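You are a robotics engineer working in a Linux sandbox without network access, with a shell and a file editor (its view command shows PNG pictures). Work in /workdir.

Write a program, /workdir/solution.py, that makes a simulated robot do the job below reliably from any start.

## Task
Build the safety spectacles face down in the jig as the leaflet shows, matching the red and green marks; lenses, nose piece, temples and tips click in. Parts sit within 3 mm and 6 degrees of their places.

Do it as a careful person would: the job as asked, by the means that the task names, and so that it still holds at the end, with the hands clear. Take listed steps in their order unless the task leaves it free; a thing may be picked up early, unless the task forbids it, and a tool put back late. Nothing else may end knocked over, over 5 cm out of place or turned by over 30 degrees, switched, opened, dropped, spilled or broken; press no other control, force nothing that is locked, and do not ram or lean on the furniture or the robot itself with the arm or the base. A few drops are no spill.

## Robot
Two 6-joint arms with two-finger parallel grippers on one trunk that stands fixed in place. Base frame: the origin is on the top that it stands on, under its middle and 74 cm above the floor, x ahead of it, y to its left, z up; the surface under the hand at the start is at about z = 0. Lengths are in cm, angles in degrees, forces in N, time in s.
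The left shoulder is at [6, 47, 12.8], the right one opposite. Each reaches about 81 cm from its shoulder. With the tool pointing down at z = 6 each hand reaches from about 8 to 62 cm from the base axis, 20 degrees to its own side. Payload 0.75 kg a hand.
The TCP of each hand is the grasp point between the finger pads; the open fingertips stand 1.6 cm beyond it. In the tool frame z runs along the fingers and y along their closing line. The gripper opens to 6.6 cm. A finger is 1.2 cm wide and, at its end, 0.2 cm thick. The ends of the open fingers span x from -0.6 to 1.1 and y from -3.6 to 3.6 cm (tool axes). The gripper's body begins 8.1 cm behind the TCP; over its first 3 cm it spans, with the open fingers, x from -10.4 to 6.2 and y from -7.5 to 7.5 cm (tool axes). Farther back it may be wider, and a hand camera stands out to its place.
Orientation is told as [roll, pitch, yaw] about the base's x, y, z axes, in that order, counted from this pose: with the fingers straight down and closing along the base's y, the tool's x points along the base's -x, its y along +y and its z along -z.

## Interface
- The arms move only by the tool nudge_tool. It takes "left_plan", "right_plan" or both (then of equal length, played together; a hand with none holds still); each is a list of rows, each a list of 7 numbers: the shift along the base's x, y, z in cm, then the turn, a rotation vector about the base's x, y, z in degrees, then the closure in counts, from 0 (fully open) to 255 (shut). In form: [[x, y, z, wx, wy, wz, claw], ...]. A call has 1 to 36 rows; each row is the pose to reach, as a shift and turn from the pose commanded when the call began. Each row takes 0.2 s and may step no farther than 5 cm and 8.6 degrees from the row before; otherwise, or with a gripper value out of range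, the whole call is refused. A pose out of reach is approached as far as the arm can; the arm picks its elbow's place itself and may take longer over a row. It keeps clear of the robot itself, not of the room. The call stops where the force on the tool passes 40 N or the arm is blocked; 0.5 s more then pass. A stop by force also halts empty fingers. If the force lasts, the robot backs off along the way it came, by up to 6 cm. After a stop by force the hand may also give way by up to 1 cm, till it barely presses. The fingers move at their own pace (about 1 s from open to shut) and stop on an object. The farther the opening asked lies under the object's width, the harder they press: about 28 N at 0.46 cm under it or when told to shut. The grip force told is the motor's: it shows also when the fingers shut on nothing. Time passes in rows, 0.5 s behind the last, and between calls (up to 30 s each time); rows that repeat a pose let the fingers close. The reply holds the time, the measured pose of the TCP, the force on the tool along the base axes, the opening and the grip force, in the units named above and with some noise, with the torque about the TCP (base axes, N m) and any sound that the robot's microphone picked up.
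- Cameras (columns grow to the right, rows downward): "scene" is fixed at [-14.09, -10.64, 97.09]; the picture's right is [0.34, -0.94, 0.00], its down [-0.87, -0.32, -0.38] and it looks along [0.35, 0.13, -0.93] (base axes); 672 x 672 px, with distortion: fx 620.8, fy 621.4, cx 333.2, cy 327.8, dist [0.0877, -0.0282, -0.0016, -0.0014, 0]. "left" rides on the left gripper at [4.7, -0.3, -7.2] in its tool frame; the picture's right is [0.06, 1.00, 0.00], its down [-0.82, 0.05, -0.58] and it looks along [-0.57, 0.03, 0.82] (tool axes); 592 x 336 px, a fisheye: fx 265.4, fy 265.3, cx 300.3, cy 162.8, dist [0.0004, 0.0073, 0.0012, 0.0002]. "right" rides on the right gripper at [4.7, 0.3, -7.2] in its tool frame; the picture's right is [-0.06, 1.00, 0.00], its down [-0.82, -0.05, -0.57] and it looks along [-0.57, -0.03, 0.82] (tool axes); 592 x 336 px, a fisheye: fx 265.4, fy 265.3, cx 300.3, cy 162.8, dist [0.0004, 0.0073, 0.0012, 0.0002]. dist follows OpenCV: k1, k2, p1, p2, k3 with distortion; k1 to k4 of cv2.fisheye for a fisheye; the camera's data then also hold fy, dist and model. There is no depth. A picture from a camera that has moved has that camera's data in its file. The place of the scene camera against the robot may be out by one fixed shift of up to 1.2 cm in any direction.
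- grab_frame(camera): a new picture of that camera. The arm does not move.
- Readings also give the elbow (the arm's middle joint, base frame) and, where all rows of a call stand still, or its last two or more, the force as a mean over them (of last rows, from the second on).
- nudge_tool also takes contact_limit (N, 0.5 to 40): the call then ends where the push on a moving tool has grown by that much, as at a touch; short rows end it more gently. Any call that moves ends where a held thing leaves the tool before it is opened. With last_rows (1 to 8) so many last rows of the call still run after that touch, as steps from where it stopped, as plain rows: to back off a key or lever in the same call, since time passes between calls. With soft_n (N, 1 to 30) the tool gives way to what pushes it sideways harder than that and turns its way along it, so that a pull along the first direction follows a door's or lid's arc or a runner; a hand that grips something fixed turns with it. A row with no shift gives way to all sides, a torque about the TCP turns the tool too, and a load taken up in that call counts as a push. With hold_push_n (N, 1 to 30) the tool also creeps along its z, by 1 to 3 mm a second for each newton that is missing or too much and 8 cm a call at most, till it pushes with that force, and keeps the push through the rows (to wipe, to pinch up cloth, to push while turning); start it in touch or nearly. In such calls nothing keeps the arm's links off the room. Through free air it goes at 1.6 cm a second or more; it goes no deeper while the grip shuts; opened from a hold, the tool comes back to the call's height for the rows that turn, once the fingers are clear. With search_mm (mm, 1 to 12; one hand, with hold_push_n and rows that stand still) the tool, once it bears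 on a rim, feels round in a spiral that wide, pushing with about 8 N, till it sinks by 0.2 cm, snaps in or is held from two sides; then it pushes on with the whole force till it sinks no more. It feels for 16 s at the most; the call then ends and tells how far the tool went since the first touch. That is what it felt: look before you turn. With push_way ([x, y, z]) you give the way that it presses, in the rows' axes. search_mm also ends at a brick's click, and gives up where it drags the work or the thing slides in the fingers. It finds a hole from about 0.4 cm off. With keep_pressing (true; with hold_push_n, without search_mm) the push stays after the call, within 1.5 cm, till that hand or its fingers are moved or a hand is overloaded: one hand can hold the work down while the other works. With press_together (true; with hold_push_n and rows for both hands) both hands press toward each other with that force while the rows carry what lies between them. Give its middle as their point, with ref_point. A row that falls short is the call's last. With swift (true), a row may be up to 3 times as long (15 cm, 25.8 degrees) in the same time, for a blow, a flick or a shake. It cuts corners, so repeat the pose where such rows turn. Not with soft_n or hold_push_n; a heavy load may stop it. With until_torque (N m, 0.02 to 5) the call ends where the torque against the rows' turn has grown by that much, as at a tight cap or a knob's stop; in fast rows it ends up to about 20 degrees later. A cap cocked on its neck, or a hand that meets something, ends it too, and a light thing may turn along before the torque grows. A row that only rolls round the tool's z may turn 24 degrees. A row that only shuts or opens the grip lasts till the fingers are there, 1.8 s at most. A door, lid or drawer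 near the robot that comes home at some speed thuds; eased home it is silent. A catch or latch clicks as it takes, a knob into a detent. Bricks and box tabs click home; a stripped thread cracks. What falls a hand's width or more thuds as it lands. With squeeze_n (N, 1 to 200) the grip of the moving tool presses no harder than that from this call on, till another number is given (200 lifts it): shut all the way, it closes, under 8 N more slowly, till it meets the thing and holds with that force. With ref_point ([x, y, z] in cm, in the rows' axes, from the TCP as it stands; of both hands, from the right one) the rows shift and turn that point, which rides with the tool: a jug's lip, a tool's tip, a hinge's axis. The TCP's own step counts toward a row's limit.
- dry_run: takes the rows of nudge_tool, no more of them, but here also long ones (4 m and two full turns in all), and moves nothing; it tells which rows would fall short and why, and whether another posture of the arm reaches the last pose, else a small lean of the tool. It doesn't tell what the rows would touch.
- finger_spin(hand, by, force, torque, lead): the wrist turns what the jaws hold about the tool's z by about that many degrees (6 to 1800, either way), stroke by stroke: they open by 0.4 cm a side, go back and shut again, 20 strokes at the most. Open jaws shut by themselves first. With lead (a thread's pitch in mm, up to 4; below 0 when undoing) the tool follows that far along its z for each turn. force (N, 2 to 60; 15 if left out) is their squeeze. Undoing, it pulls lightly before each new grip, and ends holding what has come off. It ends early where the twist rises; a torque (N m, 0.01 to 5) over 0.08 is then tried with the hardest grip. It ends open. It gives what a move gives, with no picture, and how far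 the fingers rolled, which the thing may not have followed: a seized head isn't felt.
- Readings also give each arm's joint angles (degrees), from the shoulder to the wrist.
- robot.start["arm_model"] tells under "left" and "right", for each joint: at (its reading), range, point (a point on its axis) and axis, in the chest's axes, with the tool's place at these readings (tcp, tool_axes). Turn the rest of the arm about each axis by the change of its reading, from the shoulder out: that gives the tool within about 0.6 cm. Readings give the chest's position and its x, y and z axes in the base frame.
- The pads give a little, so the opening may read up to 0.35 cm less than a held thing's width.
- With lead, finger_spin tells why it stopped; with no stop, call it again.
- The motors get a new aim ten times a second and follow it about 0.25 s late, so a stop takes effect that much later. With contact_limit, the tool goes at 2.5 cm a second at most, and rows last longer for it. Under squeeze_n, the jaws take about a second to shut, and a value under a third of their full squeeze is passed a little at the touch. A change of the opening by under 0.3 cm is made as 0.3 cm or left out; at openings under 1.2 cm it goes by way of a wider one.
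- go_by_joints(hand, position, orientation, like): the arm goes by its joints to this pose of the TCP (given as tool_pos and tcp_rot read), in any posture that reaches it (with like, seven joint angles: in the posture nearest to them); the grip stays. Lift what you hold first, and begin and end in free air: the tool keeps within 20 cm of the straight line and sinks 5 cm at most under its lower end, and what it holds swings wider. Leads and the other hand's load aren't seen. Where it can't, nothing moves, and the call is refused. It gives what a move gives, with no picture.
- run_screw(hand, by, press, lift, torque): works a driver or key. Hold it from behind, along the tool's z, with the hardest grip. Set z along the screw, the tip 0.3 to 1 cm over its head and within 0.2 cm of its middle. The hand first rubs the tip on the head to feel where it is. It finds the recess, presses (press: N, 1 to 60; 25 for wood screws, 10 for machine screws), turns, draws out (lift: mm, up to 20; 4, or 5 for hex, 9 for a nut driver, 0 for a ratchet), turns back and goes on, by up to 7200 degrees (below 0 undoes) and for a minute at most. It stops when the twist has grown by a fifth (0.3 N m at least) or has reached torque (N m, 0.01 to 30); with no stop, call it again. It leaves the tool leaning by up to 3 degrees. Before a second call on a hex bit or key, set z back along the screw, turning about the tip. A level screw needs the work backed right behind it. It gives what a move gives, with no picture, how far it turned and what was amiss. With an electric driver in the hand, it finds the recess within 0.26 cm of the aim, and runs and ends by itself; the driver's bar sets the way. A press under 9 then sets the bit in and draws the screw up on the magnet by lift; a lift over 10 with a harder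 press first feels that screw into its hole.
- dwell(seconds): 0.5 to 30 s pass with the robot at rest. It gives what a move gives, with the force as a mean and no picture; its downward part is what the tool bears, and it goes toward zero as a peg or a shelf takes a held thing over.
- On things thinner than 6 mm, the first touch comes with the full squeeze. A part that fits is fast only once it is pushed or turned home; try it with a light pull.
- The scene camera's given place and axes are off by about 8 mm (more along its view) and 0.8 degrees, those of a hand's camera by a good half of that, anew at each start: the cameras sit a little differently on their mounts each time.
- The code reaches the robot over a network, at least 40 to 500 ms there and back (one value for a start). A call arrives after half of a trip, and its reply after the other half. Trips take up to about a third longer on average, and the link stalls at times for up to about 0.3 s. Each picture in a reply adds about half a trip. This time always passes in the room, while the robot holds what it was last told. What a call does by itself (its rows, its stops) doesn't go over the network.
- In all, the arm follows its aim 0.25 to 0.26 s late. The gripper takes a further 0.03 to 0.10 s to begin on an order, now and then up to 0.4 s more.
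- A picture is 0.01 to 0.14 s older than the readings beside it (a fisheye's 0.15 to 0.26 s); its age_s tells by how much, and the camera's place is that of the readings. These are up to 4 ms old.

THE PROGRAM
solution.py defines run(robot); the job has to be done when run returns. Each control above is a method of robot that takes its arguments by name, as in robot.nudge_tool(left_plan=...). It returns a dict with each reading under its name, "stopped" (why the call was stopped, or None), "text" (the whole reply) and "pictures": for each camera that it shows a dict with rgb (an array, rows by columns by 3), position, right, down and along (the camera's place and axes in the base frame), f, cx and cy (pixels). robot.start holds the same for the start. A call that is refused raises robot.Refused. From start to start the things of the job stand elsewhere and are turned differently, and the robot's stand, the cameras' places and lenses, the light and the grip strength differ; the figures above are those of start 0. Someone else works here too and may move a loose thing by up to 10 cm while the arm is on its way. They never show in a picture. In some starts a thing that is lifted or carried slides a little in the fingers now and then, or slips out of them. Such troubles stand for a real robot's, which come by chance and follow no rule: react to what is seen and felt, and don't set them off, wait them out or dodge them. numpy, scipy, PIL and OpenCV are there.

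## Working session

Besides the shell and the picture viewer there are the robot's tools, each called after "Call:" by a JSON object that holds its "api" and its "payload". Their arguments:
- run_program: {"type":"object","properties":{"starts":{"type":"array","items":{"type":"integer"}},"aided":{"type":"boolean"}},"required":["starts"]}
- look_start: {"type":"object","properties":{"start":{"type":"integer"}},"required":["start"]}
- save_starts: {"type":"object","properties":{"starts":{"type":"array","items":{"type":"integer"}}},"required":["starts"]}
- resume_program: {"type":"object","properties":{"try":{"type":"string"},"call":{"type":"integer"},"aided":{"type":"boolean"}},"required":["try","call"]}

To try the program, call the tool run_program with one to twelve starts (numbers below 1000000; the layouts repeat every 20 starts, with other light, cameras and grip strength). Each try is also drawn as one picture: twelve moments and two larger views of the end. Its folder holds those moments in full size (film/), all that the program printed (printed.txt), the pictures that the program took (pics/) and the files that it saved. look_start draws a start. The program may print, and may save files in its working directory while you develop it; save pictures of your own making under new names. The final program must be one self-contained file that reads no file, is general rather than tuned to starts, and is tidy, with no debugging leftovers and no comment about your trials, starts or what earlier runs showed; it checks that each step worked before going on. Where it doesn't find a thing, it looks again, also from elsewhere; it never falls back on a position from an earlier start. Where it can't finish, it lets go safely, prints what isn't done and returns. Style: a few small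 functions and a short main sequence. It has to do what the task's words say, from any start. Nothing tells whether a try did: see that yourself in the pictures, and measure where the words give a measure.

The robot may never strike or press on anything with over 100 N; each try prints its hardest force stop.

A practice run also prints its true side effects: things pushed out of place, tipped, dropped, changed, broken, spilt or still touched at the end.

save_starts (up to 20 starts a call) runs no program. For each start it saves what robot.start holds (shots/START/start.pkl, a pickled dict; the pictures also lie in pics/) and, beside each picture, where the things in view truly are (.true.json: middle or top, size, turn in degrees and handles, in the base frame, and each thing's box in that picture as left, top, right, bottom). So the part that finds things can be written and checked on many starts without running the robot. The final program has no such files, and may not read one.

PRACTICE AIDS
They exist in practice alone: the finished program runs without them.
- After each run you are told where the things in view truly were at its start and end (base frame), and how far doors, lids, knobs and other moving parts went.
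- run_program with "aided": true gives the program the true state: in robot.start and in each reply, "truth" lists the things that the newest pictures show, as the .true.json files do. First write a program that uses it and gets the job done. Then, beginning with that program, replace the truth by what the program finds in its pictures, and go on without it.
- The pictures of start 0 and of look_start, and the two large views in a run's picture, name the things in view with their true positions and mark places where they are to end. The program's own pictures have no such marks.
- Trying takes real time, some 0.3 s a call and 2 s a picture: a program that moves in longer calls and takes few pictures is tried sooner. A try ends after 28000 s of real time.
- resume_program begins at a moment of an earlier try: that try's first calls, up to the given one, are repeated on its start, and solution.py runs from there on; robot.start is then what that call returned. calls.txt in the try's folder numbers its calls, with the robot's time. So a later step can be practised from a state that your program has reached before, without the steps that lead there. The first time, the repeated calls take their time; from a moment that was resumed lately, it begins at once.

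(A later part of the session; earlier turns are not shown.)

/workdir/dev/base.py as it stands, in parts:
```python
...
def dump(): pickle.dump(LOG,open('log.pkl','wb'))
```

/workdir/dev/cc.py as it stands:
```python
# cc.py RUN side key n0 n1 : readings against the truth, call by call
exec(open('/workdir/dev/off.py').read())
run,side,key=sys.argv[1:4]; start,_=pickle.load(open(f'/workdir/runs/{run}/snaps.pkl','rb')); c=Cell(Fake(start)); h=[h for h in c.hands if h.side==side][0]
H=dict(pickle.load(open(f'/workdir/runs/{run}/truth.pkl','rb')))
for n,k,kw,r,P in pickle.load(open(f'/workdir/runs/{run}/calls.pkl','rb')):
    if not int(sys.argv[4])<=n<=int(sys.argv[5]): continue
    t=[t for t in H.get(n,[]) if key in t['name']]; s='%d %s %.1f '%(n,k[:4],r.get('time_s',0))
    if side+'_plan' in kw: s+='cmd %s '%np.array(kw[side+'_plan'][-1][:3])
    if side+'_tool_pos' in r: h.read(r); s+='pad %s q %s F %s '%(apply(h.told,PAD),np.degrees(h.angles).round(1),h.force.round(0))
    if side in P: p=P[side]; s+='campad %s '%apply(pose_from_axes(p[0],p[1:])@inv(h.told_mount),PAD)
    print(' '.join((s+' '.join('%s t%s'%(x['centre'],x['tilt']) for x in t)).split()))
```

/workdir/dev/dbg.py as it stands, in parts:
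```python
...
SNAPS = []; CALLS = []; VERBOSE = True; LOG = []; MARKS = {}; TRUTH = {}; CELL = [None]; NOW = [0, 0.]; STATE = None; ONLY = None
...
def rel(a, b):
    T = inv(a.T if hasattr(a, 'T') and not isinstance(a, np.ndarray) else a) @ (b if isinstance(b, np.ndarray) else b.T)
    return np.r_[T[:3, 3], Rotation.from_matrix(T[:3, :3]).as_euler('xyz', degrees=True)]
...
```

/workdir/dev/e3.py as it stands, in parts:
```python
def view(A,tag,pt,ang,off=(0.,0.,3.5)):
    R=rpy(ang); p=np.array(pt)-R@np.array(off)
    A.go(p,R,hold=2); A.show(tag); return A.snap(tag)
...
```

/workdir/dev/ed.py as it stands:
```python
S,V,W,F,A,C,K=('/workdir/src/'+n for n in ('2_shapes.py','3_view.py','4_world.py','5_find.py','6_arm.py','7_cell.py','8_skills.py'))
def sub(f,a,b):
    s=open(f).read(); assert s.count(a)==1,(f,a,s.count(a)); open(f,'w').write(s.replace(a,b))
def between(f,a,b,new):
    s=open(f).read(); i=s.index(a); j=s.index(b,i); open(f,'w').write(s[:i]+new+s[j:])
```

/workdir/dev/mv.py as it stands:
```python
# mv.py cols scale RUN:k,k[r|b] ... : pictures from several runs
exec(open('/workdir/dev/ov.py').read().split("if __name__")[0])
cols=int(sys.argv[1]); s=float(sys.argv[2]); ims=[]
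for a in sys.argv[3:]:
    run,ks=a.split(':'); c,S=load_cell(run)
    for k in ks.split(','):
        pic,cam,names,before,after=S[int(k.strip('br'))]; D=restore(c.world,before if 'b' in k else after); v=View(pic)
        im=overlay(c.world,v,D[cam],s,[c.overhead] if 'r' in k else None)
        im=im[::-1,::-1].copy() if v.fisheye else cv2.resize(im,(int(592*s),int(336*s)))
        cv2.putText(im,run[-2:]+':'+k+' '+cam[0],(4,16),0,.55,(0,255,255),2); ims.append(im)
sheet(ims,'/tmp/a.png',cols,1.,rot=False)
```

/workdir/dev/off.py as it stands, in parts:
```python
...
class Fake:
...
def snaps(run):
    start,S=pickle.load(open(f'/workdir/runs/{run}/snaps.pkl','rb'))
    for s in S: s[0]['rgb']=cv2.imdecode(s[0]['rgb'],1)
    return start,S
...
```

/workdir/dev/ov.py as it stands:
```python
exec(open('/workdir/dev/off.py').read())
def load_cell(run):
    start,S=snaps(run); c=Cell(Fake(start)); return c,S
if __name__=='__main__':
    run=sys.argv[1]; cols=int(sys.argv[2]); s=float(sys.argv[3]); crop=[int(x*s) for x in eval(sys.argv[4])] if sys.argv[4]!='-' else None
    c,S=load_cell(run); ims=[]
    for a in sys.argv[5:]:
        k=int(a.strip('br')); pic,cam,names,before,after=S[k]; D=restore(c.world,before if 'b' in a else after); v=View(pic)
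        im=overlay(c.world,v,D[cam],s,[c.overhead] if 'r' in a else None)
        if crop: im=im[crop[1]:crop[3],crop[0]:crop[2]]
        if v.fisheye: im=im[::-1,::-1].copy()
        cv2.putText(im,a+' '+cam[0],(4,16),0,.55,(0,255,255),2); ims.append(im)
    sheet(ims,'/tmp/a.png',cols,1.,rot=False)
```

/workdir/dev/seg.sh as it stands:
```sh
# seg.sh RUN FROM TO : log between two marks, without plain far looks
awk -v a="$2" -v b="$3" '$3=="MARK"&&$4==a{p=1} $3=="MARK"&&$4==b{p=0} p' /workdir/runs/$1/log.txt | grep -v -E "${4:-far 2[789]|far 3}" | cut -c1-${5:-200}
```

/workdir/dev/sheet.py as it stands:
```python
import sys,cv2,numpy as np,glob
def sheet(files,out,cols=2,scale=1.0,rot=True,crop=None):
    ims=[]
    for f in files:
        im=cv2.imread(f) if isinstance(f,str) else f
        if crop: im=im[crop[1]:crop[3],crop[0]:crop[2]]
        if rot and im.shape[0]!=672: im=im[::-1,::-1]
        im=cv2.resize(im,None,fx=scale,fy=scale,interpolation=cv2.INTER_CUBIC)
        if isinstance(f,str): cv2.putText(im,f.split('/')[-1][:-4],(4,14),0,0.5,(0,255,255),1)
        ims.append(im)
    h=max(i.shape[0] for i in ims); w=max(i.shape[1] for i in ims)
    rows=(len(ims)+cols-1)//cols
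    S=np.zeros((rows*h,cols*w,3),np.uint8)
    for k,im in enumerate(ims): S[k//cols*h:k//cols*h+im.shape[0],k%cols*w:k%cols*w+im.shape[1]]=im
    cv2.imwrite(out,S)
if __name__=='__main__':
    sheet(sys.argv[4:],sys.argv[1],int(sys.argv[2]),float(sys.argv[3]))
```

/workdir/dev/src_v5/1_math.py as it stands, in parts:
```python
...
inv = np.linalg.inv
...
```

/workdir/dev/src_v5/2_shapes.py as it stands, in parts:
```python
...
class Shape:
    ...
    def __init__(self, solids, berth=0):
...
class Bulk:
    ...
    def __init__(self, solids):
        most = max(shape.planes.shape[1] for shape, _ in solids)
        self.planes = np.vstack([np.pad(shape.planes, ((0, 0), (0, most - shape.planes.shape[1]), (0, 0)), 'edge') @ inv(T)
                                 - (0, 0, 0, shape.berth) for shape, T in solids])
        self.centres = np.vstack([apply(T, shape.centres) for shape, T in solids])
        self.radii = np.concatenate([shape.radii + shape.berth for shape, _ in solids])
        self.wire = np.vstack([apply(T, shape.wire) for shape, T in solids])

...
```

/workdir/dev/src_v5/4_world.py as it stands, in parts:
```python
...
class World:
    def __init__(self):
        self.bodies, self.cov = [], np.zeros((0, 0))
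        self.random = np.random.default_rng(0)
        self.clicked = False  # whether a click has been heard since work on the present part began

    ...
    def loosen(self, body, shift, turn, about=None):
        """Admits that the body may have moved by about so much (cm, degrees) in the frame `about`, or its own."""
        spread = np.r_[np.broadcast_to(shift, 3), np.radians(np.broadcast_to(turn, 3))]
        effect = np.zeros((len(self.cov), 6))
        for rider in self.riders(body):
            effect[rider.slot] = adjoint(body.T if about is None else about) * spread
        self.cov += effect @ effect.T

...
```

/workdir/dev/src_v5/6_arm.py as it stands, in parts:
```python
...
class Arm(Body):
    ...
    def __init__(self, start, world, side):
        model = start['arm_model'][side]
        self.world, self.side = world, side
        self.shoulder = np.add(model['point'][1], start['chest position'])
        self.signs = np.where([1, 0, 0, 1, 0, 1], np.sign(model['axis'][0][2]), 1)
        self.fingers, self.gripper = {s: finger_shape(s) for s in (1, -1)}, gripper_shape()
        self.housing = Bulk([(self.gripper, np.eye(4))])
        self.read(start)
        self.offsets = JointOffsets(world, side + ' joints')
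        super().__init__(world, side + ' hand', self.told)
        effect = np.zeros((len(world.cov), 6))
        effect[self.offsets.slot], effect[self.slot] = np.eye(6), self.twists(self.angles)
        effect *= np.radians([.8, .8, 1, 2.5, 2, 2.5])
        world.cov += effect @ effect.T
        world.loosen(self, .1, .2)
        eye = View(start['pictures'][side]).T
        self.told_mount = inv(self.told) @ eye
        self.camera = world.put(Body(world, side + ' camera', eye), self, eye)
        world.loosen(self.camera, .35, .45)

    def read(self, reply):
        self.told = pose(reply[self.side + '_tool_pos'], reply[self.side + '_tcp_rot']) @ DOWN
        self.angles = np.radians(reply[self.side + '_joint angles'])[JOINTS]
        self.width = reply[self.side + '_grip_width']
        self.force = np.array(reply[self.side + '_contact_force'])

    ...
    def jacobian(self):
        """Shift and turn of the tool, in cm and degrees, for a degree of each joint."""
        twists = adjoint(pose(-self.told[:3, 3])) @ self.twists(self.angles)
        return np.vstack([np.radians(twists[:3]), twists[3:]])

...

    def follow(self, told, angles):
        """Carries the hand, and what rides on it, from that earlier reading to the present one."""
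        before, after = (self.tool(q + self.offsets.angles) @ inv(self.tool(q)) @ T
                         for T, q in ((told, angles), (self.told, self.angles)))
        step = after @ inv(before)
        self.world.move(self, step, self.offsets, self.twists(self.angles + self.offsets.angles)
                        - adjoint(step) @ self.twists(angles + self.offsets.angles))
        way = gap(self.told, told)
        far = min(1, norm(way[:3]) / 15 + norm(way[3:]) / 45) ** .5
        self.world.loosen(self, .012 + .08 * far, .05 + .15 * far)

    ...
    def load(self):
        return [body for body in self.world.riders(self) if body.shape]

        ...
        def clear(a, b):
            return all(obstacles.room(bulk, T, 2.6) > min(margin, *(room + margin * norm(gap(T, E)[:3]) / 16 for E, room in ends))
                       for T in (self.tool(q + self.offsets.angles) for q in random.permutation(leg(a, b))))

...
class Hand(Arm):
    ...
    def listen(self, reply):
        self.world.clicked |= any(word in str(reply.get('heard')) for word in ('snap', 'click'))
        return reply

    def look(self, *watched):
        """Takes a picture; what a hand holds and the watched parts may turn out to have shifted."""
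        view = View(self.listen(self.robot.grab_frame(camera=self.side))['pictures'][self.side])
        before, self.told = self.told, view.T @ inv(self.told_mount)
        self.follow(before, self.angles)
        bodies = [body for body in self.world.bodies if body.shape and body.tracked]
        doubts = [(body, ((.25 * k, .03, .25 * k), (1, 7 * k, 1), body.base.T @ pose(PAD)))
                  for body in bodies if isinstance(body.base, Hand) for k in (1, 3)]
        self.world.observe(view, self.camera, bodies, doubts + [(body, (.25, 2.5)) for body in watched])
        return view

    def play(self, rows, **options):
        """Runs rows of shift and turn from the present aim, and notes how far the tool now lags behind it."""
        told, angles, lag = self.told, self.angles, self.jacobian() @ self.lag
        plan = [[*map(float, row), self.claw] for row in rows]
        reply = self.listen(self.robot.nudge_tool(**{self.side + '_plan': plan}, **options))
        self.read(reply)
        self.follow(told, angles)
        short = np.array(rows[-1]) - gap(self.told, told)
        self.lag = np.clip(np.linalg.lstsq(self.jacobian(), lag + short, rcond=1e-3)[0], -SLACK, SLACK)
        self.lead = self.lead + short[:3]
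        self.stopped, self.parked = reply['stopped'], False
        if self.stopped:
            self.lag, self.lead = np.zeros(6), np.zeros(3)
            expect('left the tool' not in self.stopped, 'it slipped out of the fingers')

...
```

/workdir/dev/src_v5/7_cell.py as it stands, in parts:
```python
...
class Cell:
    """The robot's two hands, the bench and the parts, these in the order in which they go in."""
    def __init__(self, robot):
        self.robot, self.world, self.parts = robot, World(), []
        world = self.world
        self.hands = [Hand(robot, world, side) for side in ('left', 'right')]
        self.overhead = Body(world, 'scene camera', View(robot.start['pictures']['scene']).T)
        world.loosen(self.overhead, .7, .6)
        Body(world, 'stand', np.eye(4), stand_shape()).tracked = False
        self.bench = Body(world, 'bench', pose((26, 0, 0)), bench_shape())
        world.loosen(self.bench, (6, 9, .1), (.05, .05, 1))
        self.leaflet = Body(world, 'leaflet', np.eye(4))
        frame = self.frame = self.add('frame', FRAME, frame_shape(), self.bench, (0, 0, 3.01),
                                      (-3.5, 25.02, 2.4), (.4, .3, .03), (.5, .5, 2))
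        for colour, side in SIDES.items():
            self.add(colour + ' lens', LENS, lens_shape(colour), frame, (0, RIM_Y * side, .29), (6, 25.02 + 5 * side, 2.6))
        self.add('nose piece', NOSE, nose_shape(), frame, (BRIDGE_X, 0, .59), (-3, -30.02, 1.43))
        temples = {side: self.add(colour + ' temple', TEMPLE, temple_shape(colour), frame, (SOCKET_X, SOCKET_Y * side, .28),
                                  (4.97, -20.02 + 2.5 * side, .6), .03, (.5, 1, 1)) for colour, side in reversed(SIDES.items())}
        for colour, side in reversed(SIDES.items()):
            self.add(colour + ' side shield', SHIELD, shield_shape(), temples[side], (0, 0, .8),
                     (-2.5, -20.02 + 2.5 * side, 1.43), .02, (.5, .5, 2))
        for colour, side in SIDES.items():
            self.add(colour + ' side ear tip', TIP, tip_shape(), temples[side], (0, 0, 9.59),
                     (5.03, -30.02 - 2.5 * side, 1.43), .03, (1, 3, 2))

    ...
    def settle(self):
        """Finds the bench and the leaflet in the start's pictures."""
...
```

```bash
cd /workdir; export OMP_NUM_THREADS=1 OPENBLAS_NUM_THREADS=1; python - <<'E'
exec(open('/workdir/dev/ed.py').read())
sub(A,"""        self.told_mount = inv(self.told) @ eye
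""","")
sub(A,"""    def follow(self, told, angles):
        \"\"\"Carries the hand, and what rides on it, from that earlier reading to the present one.\"\"\"
""","""    def follow(self):
        \"\"\"Carries the hand, and what rides on it, on to the latest reading.\"\"\"
        told, angles = self.told, self.angles
        self.read(self.world.reading)
""")
sub(A,"""        before, self.told = self.told, view.T @ inv(self.told_mount)
        self.follow(before, self.angles)
""","""        self.follow()
""")
sub(A,"""        told, angles, lag = self.told, self.angles, self.jacobian() @ self.lag
""","""        told, lag = self.told, self.jacobian() @ self.lag
""")
sub(A,"""        reply = self.listen(self.robot.nudge_tool(**{self.side + '_plan': plan}, **options))
        self.read(reply)
        self.follow(told, angles)
""","""        reply = self.world.reading = self.listen(self.robot.nudge_tool(**{self.side + '_plan': plan}, **options))
        self.follow()
""")
sub(W,"""    def __init__(self):
        self.bodies, self.cov = [], np.zeros((0, 0))
""","""    def __init__(self, reading):
        self.reading, self.bodies, self.cov = reading, [], np.zeros((0, 0))
""")
sub(C,"robot, World(), []","robot, World(robot.start), []")
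E
sh dev/seg.sh 032_start48 greshi0 redshi0 | cut -c1-200 | head -40; python dev/cc.py 032_start48 right shield 1 1 ; python - <<'E'
import pickle,numpy as np
for s in (48,47,43):
    CL=pickle.load(open(f'/workdir/runs/032_start{s}/calls.pkl','rb')); out=[]
    for n,k,kw,r,P in CL:
        for side in ('left','right'):
            p=kw.get(side+'_plan')
            if p and len(p)==4 and not np.any(np.array(p)[:,:6]) and p[0][6]==255: out.append('%d%s:%.2f/%.0f'%(n,side[0],r[side+'_grip_width'],r[side+'_finger_force']))
    print(s,*out)
E
```

```text
 469   856 MARK greshi0
 479   899    look 122 r 2.1s ben:0.95 fra:0.69 nospie:0.46 greshi:0.43  |greshi moved [ 0.06 -0.04  0.02 -0.58 -0.16  0.01]
 481   903    look 123 r 1.8s ben:0.93 fra:0.79 nospie:0.28 greshi:0.42  |greshi moved [-0.    0.04 -0.02  0.04 -0.02  0.06]
 485   909    go True 4 [-0.06 -0.05 -0.02 -0.08 -0.19 -0.03] [-1.  0. -3.]
 490   918   take TROUBLE the fingers missed it
 490   918 TROUBLE green side shield the fingers missed it
 490   918 END greshi False [ -3.42 -15.29  -2.7   -0.35  -0.98   0.74] (err [-0.21 -0.12  0.02] tilt 0 yaw -98.0 z 3.2) frame [0.   0.04 0.06 0.01 0.12 0.08] (err [-0.12  0.04  0.09] tilt 0 yaw -90.0
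 490   918   recover greshi [ -3.42 -15.29  -2.7   -0.35  -0.98   0.74] (err [-0.21 -0.12  0.02] tilt 0 yaw -98.0 z 3.2)
 490   918 MARK greshi1
 494   934    look 124 r 1.8s ben:0.94 fra:0.85 nospie:0.52 greshi:0.67  |greshi moved [-0.14  0.41 -0.11  5.08  5.62 -4.03]
 497   939    look 125 r 1.7s ben:0.90 fra:0.77 nospie:0.44 greshi:0.70  |greshi moved [ 0.07  0.05  0.05  2.45 -0.43  1.51]
 501   945    go True 4 [-0.03 -0.    0.03  0.18  0.04  0.02] [ 0. -1. -4.]
 506   950    look 126 r 2.5s ben:0.98 gretem:0.99 greshi:0.71 redshi:0.49  |greshi moved [ 0.29  0.11  0.03  0.73 -4.6   3.18] |fra moved [-0.01  0.03  0.01 -0.03  0.15  0.09] |gretem moved [-0.    0
 506   950   take greshi [ -3.31 -14.73   0.86   8.71  -1.09   0.61] (err [-0.38  0.26 -0.05] tilt 1 yaw -98.0 z 6.8) inhand [-0.18  0.15  0.19 -1.99  1.    4.79] grip right direct w4.02 open 5.4 [ -1
 513   990   face l True far 17 az 140 el 23
 514   990    look 127 r 2.0s ben:0.97 fra:0.71 gretem:1.00 greshi:0.63  |greshi moved [ 0.01  0.    0.02 -0.88  0.19  0.75] |fra moved [ 0.15  0.11  0.05  0.17 -0.21 -0.06] |gretem moved [ 0.14  0.11
 515   990    look 128 l 0.9s ben:1.00 gretem:0.96 greshi:0.60  |greshi moved [-0.02  0.02 -0.04  0.45  0.04 -0.13] |fra moved [-0.04 -0.02 -0.11 -0.3   0.11 -0.02] |gretem moved [-0.04 -0.02 -0.08 -0
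 521  1000     sink 5 off [-0.03 -0.06 -0.05] F [3. 2. 2.] lead [ 0.13  0.07 -0.41]
 523  1002     sink 1 off [-0.09 -0.09  0.  ] F [-4. -4. -2.] lead [ 0.25  0.33 -0.25]
 524  1002    look 129 r 1.5s ben:0.99 fra:0.79 gretem:0.85 greshi:0.49  |greshi moved [ 0.   -0.    0.01  0.02  0.04  0.16] |fra moved [-0.03 -0.02  0.03 -0.08  0.03 -0.09] |gretem moved [-0.04 -0.02
 525  1002    look 130 l 0.9s ben:1.00 gretem:0.97 greshi:0.55  |greshi moved [ 0.   -0.01 -0.   -0.23 -0.    0.02] |fra moved [ 0.01 -0.01 -0.02 -0.04 -0.03 -0.  ] |gretem moved [ 0.01 -0.01 -0.01 -0
 541  1022     sink 16 off [ 0.   -0.01 -0.08] F [1. 1. 2.] lead [ 0.25  0.04 -0.67]
 541  1022   hover greshi [ 0.   -0.01 10.62  0.02 -0.14  0.59] (err [-0.18  0.19 -0.07] tilt 9 yaw -99.0 z 16.6)
 546  1027     sink 5 off [0.02 0.01 0.  ] F [-0. -0.  3.] lead [-0.09  0.09 -0.18]
 560  1041     sink 14 off [ 0.04 -0.08  0.02] F [ 1. -3.  3.] lead [-0.3   0.37 -0.23]
 560  1041   thread r w3.94 greshi [ 0.04 -0.07  2.52  0.23 -0.44  0.35] (err [-0.16  0.43 -0.07] tilt 2 yaw -100.0 z 8.5)
 562  1042    look 131 r 2.5s ben:0.87 fra:0.80 gretem:0.80 greshi:0.45  |greshi moved [0.   0.01 0.   0.01 0.07 0.11] |fra moved [-0.01 -0.05 -0.03 -0.04  0.1   0.16] |gretem moved [ 0.01 -0.05 -0.03
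 563  1042    look 132 l 0.9s ben:1.00 gretem:0.81 greshi:0.47  |greshi moved [-0.    0.01  0.01  0.2  -0.03  0.  ] |fra moved [-0.01  0.01  0.   -0.03  0.    0.04] |gretem moved [-0.    0.01  0.01 -0
 568  1052    look 133 r 1.2s ben:0.98 fra:0.89 redlen:0.59 gretem:0.91 greshi:0.57  |fra moved [ 0.03 -0.01  0.05  0.07 -0.09 -0.05] |gretem moved [ 0.02 -0.01  0.04  0.09 -0.06 -0.05] |greshi moved 
 569  1052    look 134 l 0.4s ben:1.00 gretem:0.88 greshi:0.09 redshi:0.55  |fra moved [ 0.01  0.01  0.   -0.01  0.    0.  ] |gretem moved [0.01 0.01 0.   0.   0.   0.04] |greshi moved [ 0.01  0.01  0
 569  1052   leave greshi [ 0.08  0.05  0.03  0.53  1.12 -0.36] (err [1.99 5.26 5.17] tilt 80 yaw -90.0 z 0.8)
 569  1052 END greshi True [ 0.08  0.05  0.03  0.53  1.12 -0.36] (err [1.99 5.26 5.17] tilt 80 yaw -90.0 z 0.8) frame [0.02 0.02 0.05 0.01 0.11 0.11] (err [-0.11  0.02  0.07] tilt 0 yaw -90.0 z 3.6)
1 nudg 7.5 cmd [ 0.7 -18. -1.76] pad [ 30.06 -37.58 26.77] q [ 20.8 -17. 97. 0.6 100.8 8.1] F [5. 2. 3.] [27.1, -20.5, 3.2] t0 [27.1, -25.5, 3.2] t0
48 14l:1.22/33 88l:3.77/33 142l:0.00/24 181l:3.77/33 231l:0.00/24 281r:0.00/26 299r:1.22/32 366r:0.29/34 422r:0.29/33 486r:1.20/33 502r:3.96/33 585r:0.00/26 598r:3.96/33 665r:0.00/23 680r:0.00/26 695r:0.94/33 770r:0.00/23 785r:0.91/33
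47 14l:1.23/33 84l:3.76/33 91l:0.00/26 114l:3.76/33 155l:0.00/24 190l:3.76/33 248l:0.00/25 301r:2.38/33 314r:2.32/33 326r:2.36/33 339r:2.36/33 358r:2.38/33 371r:2.38/32 393r:0.28/33 481r:0.79/33 558r:3.96/33 634r:3.96/33 719r:0.98/34 1019r:0.98/33
43 13l:1.22/32 86l:3.78/33 143l:0.00/24 184l:3.74/32 236l:0.00/22 280r:1.26/33 359r:0.29/32 425r:0.79/32 488r:3.96/32 555r:3.96/32 725r:0.97/32 801r:0.97/32
```

```bash
cd /workdir; export OMP_NUM_THREADS=1 OPENBLAS_NUM_THREADS=1; python dev/mv.py 2 1.3 032_start48:122,123,123r,126,131,133
```

```text
(no output)
```

View /tmp/a.png

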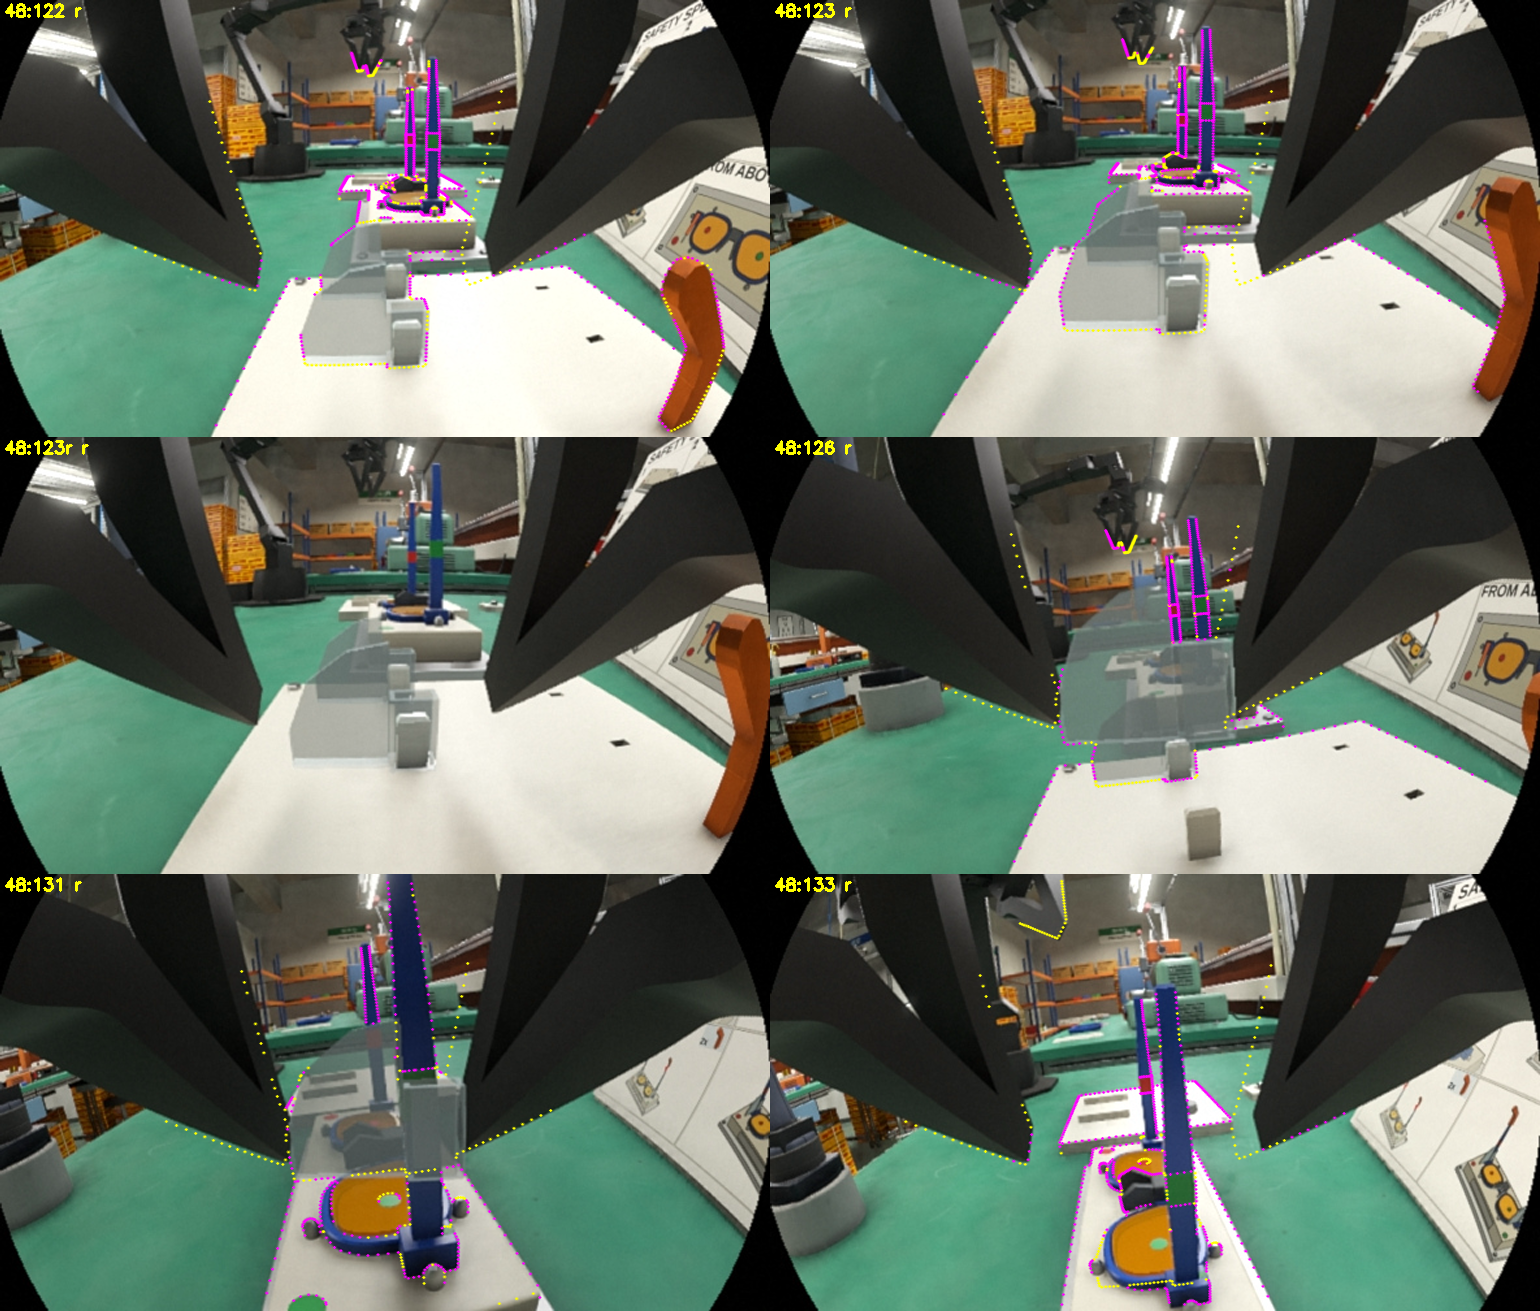

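```bash
cd /workdir; export OMP_NUM_THREADS=1 OPENBLAS_NUM_THREADS=1; for d in runs/03[12]_*; do echo $(basename $d) $(grep -m3 " look " $d/log.txt | awk '{print $5,$7,$8}' | tail -2); done; python dev/mv.py 2 1.3 032_start48:2b,2 032_start47:2b,2
```

```text
031_start21 l lefhan:0.97 ben:0.99 r righan:0.99 ben:0.97
031_start22 l lefhan:0.99 ben:0.99 r righan:0.99 ben:0.98
031_start23 l lefhan:1.00 ben:0.99 r righan:1.00 ben:0.98
031_start24 l lefhan:1.00 ben:0.99 r righan:0.99 ben:0.98
031_start25 l lefhan:0.94 ben:1.00 r righan:0.90 ben:1.00
031_start26 l lefhan:0.97 r righan:0.96 ben:1.00
031_start27 l lefhan:0.99 ben:0.97 r righan:0.97 ben:0.97
031_start28 l lefhan:0.99 ben:0.98 r righan:0.97 ben:0.97
031_start32 l lefhan:1.00 ben:1.00 r righan:1.00
031_start35 l lefhan:0.92 ben:0.99 r righan:1.00 ben:0.96
031_start39 l lefhan:1.00 ben:0.99 r righan:1.00 ben:0.98
031_start40 l lefhan:0.96 ben:1.00 r righan:0.99 ben:0.97
032_start41 l lefhan:0.97 ben:0.99 r righan:0.96 ben:0.98
032_start43 l lefhan:0.98 ben:0.98 r righan:1.00 ben:0.98
032_start45 l lefhan:0.95 r righan:1.00 ben:1.00
032_start46 l lefhan:0.97 r righan:0.90
032_start47 l lefhan:1.00 ben:0.99 r righan:0.99 ben:0.97
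032_start48 l lefhan:0.80 ben:0.99 r righan:0.78 ben:0.98
032_start51 l lefhan:0.97 ben:1.00 r righan:1.00 ben:0.97
032_start52 l lefhan:0.97 ben:1.00 r righan:1.00
032_start54 l lefhan:0.99 ben:0.99 r righan:1.00
032_start56 l lefhan:0.98 ben:0.99 r righan:1.00 ben:0.99
032_start57 l lefhan:1.00 ben:0.99 r righan:0.99 ben:0.98
032_start58 l lefhan:0.97 ben:0.99 r righan:0.97 ben:0.97
```

View /tmp/a.png

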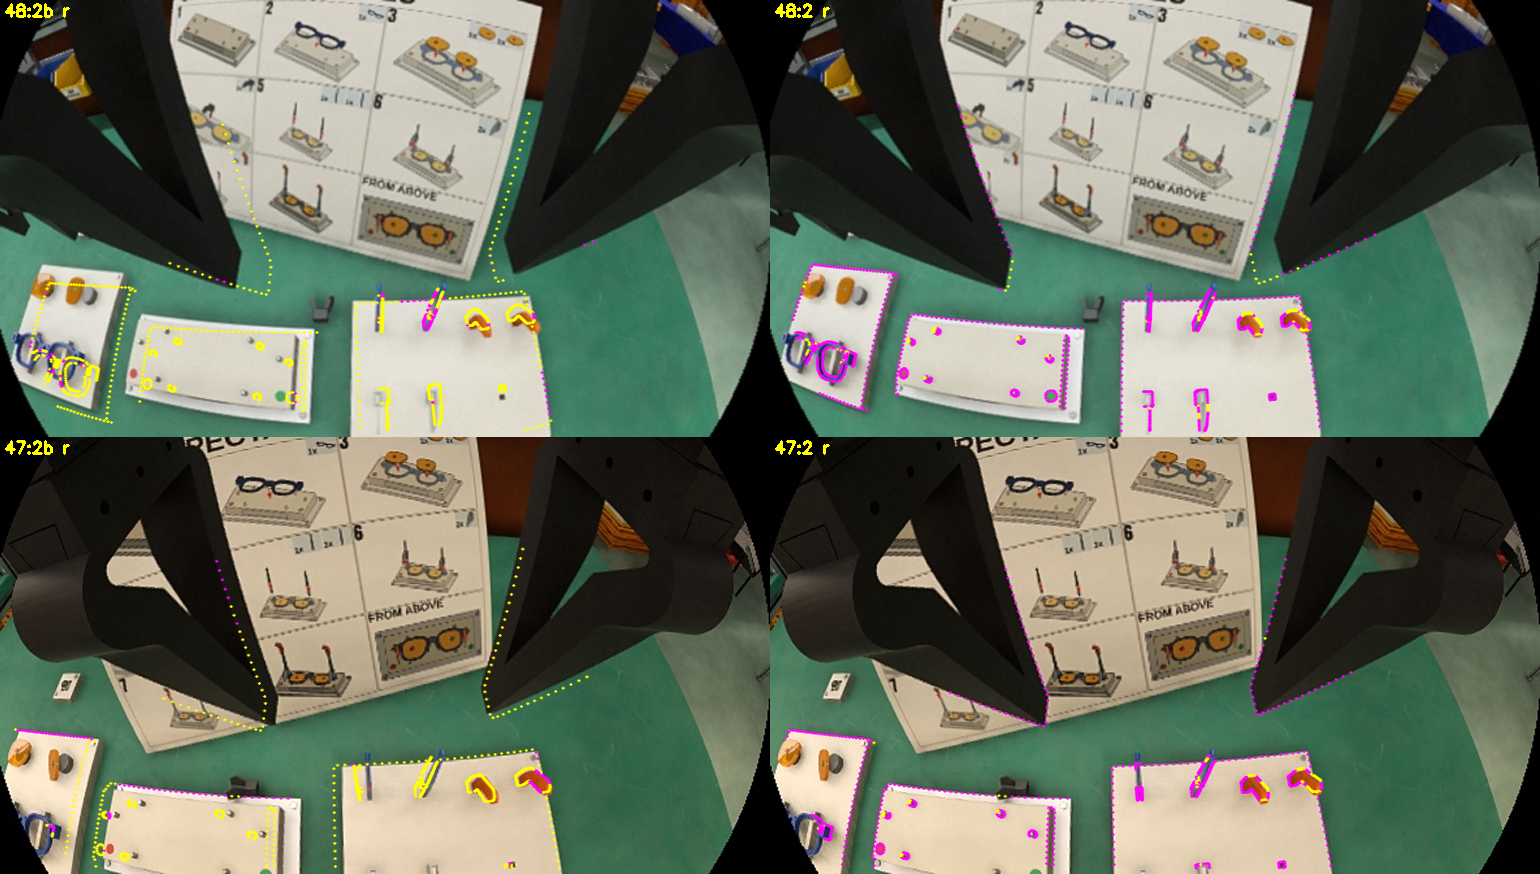

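```bash
cd /workdir; export OMP_NUM_THREADS=1 OPENBLAS_NUM_THREADS=1; cat > dev/st.py <<'E'
# the first fit at all recorded starts
exec(open('/workdir/dev/off.py').read())
def starts():
    D={k:f'/workdir/shots/{k}/start.pkl' for k in map(int,os.listdir('/workdir/shots'))}
    for d in sorted(glob.glob('/workdir/runs/03*_start*')): D.setdefault(int(d.split('start')[-1]),d+'/snaps.pkl')
    return sorted(D.items())
def job(a):
    k,f=a; s=pickle.load(open(f,'rb')); s=s[0] if isinstance(s,tuple) else s
    c=Cell(Fake(s)); M=[inv(h.T)@h.camera.T for h in c.hands]; c.world.random=np.random.default_rng(int(os.environ.get('SEED',0))); SNAPS.clear(); c.settle()
    return k,[(h.match,*rel(m,inv(h.T)@h.camera.T)) for h,m in zip(c.hands,M)],rel(np.eye(4),c.bench),rel(c.bench,c.leaflet)
if __name__=='__main__':
    from multiprocessing import Pool
    R=Pool(2).map(job,starts()); A=np.array([r[1] for r in R],float); np.set_printoptions(precision=2)
    for r,a in zip(R,A):
        if a[:,0].min()<.93 or abs(a[:,1:4]).max()>.95: print(r[0],*a)
    print(len(R),'sd',A.reshape(-1,7).std(0),'mean',A.reshape(-1,7).mean(0))
    pickle.dump(R,open('/tmp/st%s.pkl'%os.environ.get('SEED',0),'wb'))
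E
time python dev/st.py
```

```text
5 [ 0.93  0.25 -0.26  1.08 -0.13  0.33 -0.04] [ 1.   -0.14 -0.4  -0.07  0.06  0.16  0.06]
7 [ 0.97 -0.51 -0.24  1.43 -0.47  0.29 -0.07] [ 0.97  0.05 -0.58  0.28 -0.1  -0.04 -0.23]
15 [ 0.97  0.16  0.17  1.06 -0.68  0.03  0.35] [ 1.   -0.17  0.12 -0.19  0.02 -0.03  0.13]
18 [ 0.99  0.25 -0.06  1.22 -0.48  0.19 -0.32] [ 0.99  0.02 -0.08 -0.26 -0.34  0.1   0.38]
21 [ 0.97 -0.04 -0.41  0.21 -0.21  0.13  0.08] [ 0.99  0.16 -0.04  1.   -0.68 -0.04  0.3 ]
24 [ 1.   -0.02 -0.12 -1.34  0.01  0.03  0.36] [ 0.99 -0.19 -0.7   1.04 -0.48 -0.15  0.43]
25 [ 0.94 -0.09  0.03  0.55 -0.63  0.2  -0.27] [ 0.9  -0.46  0.23  0.87 -0.73 -0.04 -0.17]
28 [ 0.99 -0.21 -0.22  0.31  0.11  0.49 -0.21] [ 0.97 -0.33 -0.35  1.    0.08 -0.31  0.13]
35 [ 0.92 -0.83  0.14  0.47 -0.39  0.14  0.04] [ 1.   -0.05 -0.13  0.74 -0.28 -0.04  0.23]
39 [ 1.    0.28 -0.    1.32 -0.23  0.34 -0.64] [ 1.   -0.36 -0.1   0.75 -0.45 -0.04  0.25]
40 [ 0.96 -0.21  0.21  0.67 -0.52  0.25 -0.11] [ 0.99 -0.32 -0.06 -1.35  0.15 -0.11  0.63]
41 [ 0.97 -0.21  0.07  0.4   0.06  0.07 -0.14] [ 0.96  0.29 -0.02  1.08 -0.33  0.01  0.18]
45 [ 0.95 -0.39 -0.05  0.04  0.14  0.09  0.22] [ 1.   -0.16  0.2  -1.34  0.07 -0.07 -0.77]
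46 [ 0.97  0.26 -0.13  0.35 -0.13  0.19 -0.5 ] [ 0.9  -0.45 -0.42  0.14 -0.48 -0.31 -0.46]
48 [ 0.8   0.14  0.34  0.97 -0.97  0.27 -0.16] [ 0.78 -0.56 -0.15  0.86  0.14  0.05 -1.06]
52 [ 0.97 -0.02 -0.26 -0.66  0.38  0.06  0.25] [ 1.   -0.42 -0.07  1.41 -0.63 -0.22 -0.11]
44 sd [0.04 0.32 0.26 0.63 0.26 0.18 0.32] mean [ 0.98 -0.02 -0.05  0.13 -0.15  0.05  0.04]
real	0m35.800s
user	1m3.706s
sys	0m2.703s
```

```bash
cd /workdir; export OMP_NUM_THREADS=1 OPENBLAS_NUM_THREADS=1; cp /tmp/st0.pkl /tmp/st_old.pkl; python - <<'E'
exec(open('/workdir/dev/ed.py').read())
sub(A,"world.loosen(self.camera, .35, .45)","world.loosen(self.camera, (.32, .32, .8), .45)")
sub(C,"world.loosen(self.overhead, .7, .6)","world.loosen(self.overhead, (.7, .7, 1.3), .6)")
E
sed -i 's/ or abs(a\[:,1:4\]).max()>.95//' dev/st.py; for s in 0 1 2; do SEED=$s python dev/st.py; done; python - <<'E'
import pickle,numpy as np
np.set_printoptions(precision=2,suppress=True,linewidth=200)
R=[pickle.load(open(f'/tmp/st{s}.pkl','rb')) for s in ('_old',0,1,2)]
for rs in zip(*R):
    A=np.array([r[1] for r in rs],float)[...,1:4]; B=np.array([r[2] for r in rs]); L=np.array([r[3] for r in rs])
    if np.ptp(A,axis=0).max()>.12 or np.ptp(L[:,:2],axis=0).max()>1: print(rs[0][0],A.reshape(4,6).round(1).tolist(),np.ptp(B,axis=0),np.ptp(L,axis=0))
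E
```

```text
25 [ 0.94 -0.09  0.03  0.55 -0.61  0.21 -0.27] [ 0.9  -0.46  0.23  0.87 -0.7  -0.05 -0.18]
35 [ 0.92 -0.84  0.14  0.48 -0.4   0.16  0.02] [ 1.   -0.05 -0.13  0.75 -0.3  -0.04  0.23]
46 [ 0.97  0.26 -0.13  0.35 -0.12  0.2  -0.5 ] [ 0.88 -0.51 -0.41  0.15 -0.36  0.   -0.49]
48 [ 0.8   0.14  0.33  0.98 -0.98  0.27 -0.15] [ 0.95 -0.19 -0.51  1.8  -0.23 -0.15 -0.01]
44 sd [0.03 0.32 0.26 0.65 0.26 0.18 0.3 ] mean [ 0.98 -0.01 -0.05  0.14 -0.15  0.05  0.06]
25 [ 0.94 -0.09  0.03  0.55 -0.61  0.23 -0.27] [ 0.9  -0.46  0.23  0.87 -0.71 -0.04 -0.18]
35 [ 0.9  -0.83  0.14  0.48 -0.36  0.13  0.03] [ 1.   -0.05 -0.13  0.75 -0.29 -0.03  0.23]
46 [ 0.97  0.26 -0.13  0.35 -0.12  0.2  -0.5 ] [ 0.9  -0.47 -0.43  0.15 -0.53 -0.25 -0.48]
48 [ 0.83  0.14  0.33  0.98 -0.95  0.27 -0.15] [ 0.95 -0.18 -0.51  1.8  -0.21 -0.17 -0.01]
44 sd [0.03 0.31 0.26 0.65 0.26 0.18 0.29] mean [ 0.98 -0.01 -0.05  0.14 -0.15  0.05  0.05]
25 [ 0.94 -0.09  0.03  0.55 -0.61  0.23 -0.26] [ 0.9  -0.46  0.23  0.87 -0.72 -0.03 -0.18]
46 [ 0.97  0.25 -0.13  0.35 -0.14  0.21 -0.5 ] [ 0.9  -0.45 -0.42  0.15 -0.47 -0.32 -0.46]
48 [ 0.8   0.14  0.33  0.98 -0.96  0.27 -0.15] [ 0.95 -0.18 -0.51  1.8  -0.23 -0.18 -0.01]
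44 sd [0.03 0.31 0.26 0.65 0.26 0.18 0.29] mean [ 0.98 -0.01 -0.05  0.14 -0.15  0.05  0.06]
39 [[0.3, -0.0, 1.3, -0.4, -0.1, 0.7], [0.3, -0.0, 1.3, -0.4, -0.1, 0.7], [0.3, -0.0, 1.3, -0.4, -0.1, 0.7], [0.3, -0.0, 1.3, -0.4, -0.1, 0.7]] [0.05 0.03 0.01 0.   0.   0.02] [0.6  2.5  0.02 0.03 0.48 0.6 ]
41 [[-0.2, 0.1, 0.4, 0.3, -0.0, 1.1], [-0.2, 0.1, 0.4, 0.3, -0.0, 1.1], [-0.2, 0.1, 0.4, 0.3, -0.0, 1.1], [-0.2, 0.1, 0.4, 0.3, -0.0, 1.1]] [0.05 0.03 0.01 0.   0.   0.01] [1.57 5.48 0.81 0.21 2.34 0.58]
46 [[0.3, -0.1, 0.4, -0.5, -0.4, 0.1], [0.3, -0.1, 0.4, -0.5, -0.4, 0.2], [0.3, -0.1, 0.4, -0.5, -0.4, 0.1], [0.3, -0.1, 0.4, -0.5, -0.4, 0.1]] [4.51 1.91 0.02 0.01 0.01 0.42] [1.11 0.94 0.06 0.1  2.15 0.57]
48 [[0.1, 0.3, 1.0, -0.6, -0.2, 0.9], [0.1, 0.3, 1.0, -0.2, -0.5, 1.8], [0.1, 0.3, 1.0, -0.2, -0.5, 1.8], [0.1, 0.3, 1.0, -0.2, -0.5, 1.8]] [0.2  0.13 0.03 0.   0.   0.08] [0.07 0.04 0.08 0.06 0.2  0.35]
```

```bash
cd /workdir; export OMP_NUM_THREADS=1 OPENBLAS_NUM_THREADS=1; python - <<'E'
import pickle,numpy as np
np.set_printoptions(precision=2,suppress=True,linewidth=200)
R=[pickle.load(open(f'/tmp/st{s}.pkl','rb')) for s in ('_old',0,1,2)]
for rs in zip(*R):
    if rs[0][0] in (39,41,46): print(rs[0][0],*[r[2][[0,1,5]] for r in rs],'|',*[r[3][[0,1,5]] for r in rs])
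E
head -12 runs/032_start46/log.txt | cut -c1-150; python dev/mv.py 2 1.3 032_start46:0,1,2 032_start48:1
```

```text
39 [30.78 -3.3  -0.28] [30.74 -3.32 -0.26] [30.73 -3.32 -0.26] [30.73 -3.33 -0.26] | [15.61 -4.39 -8.08] [15.44 -4.98 -8.  ] [15.73 -3.54 -7.48] [15.13 -6.04 -7.95]
41 [30.96  7.13  0.59] [30.92  7.16  0.59] [30.91  7.15  0.58] [30.93  7.16  0.59] | [17.71 -5.33 11.39] [16.14  0.03 11.88] [16.2   0.15 11.3 ] [16.76  0.13 11.49]
46 [22.53 -4.99  0.64] [26.02 -6.91  0.25] [21.5  -6.16  0.22] [22.16 -6.07  0.56] | [17.32 -3.19 -3.83] [16.21 -2.25 -3.26] [16.85 -2.53 -3.48] [16.8  -2.56 -3.34]
   0     0 PLAN {'redlen': 0.3638557047812814}
   0     0    look 0 s 0.4s ben:0.98 
   0     0    look 1 l 0.2s lefhan:0.97 
   0     0    look 2 r 0.3s righan:0.90 
   0     0    look 3 s 0.2s lea:0.62 
   0     0    look 4 l 0.1s lea:0.11 
   0     0    look 5 r 0.0s lea:0.00 
   0     0 MARK fra0
   5    16    look 6 l 1.0s ben:0.96 fra:0.90  |fra moved [-1.26 -2.43 -0.16  1.31  3.76  3.46]
   8    20    look 7 l 0.4s ben:0.89 fra:0.92  |fra moved [ 0.11  0.03  0.06  0.02 -0.03  0.05]
   9    22    go True 1 [-0.02  0.   -0.06 -0.05 -0.01  0.12] [-1. -0.  3.]
  14    26    look 8 l 0.7s ben:0.92 fra:0.87  |fra moved [-0.    0.14 -0.   -0.2   0.37  0.04]
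```

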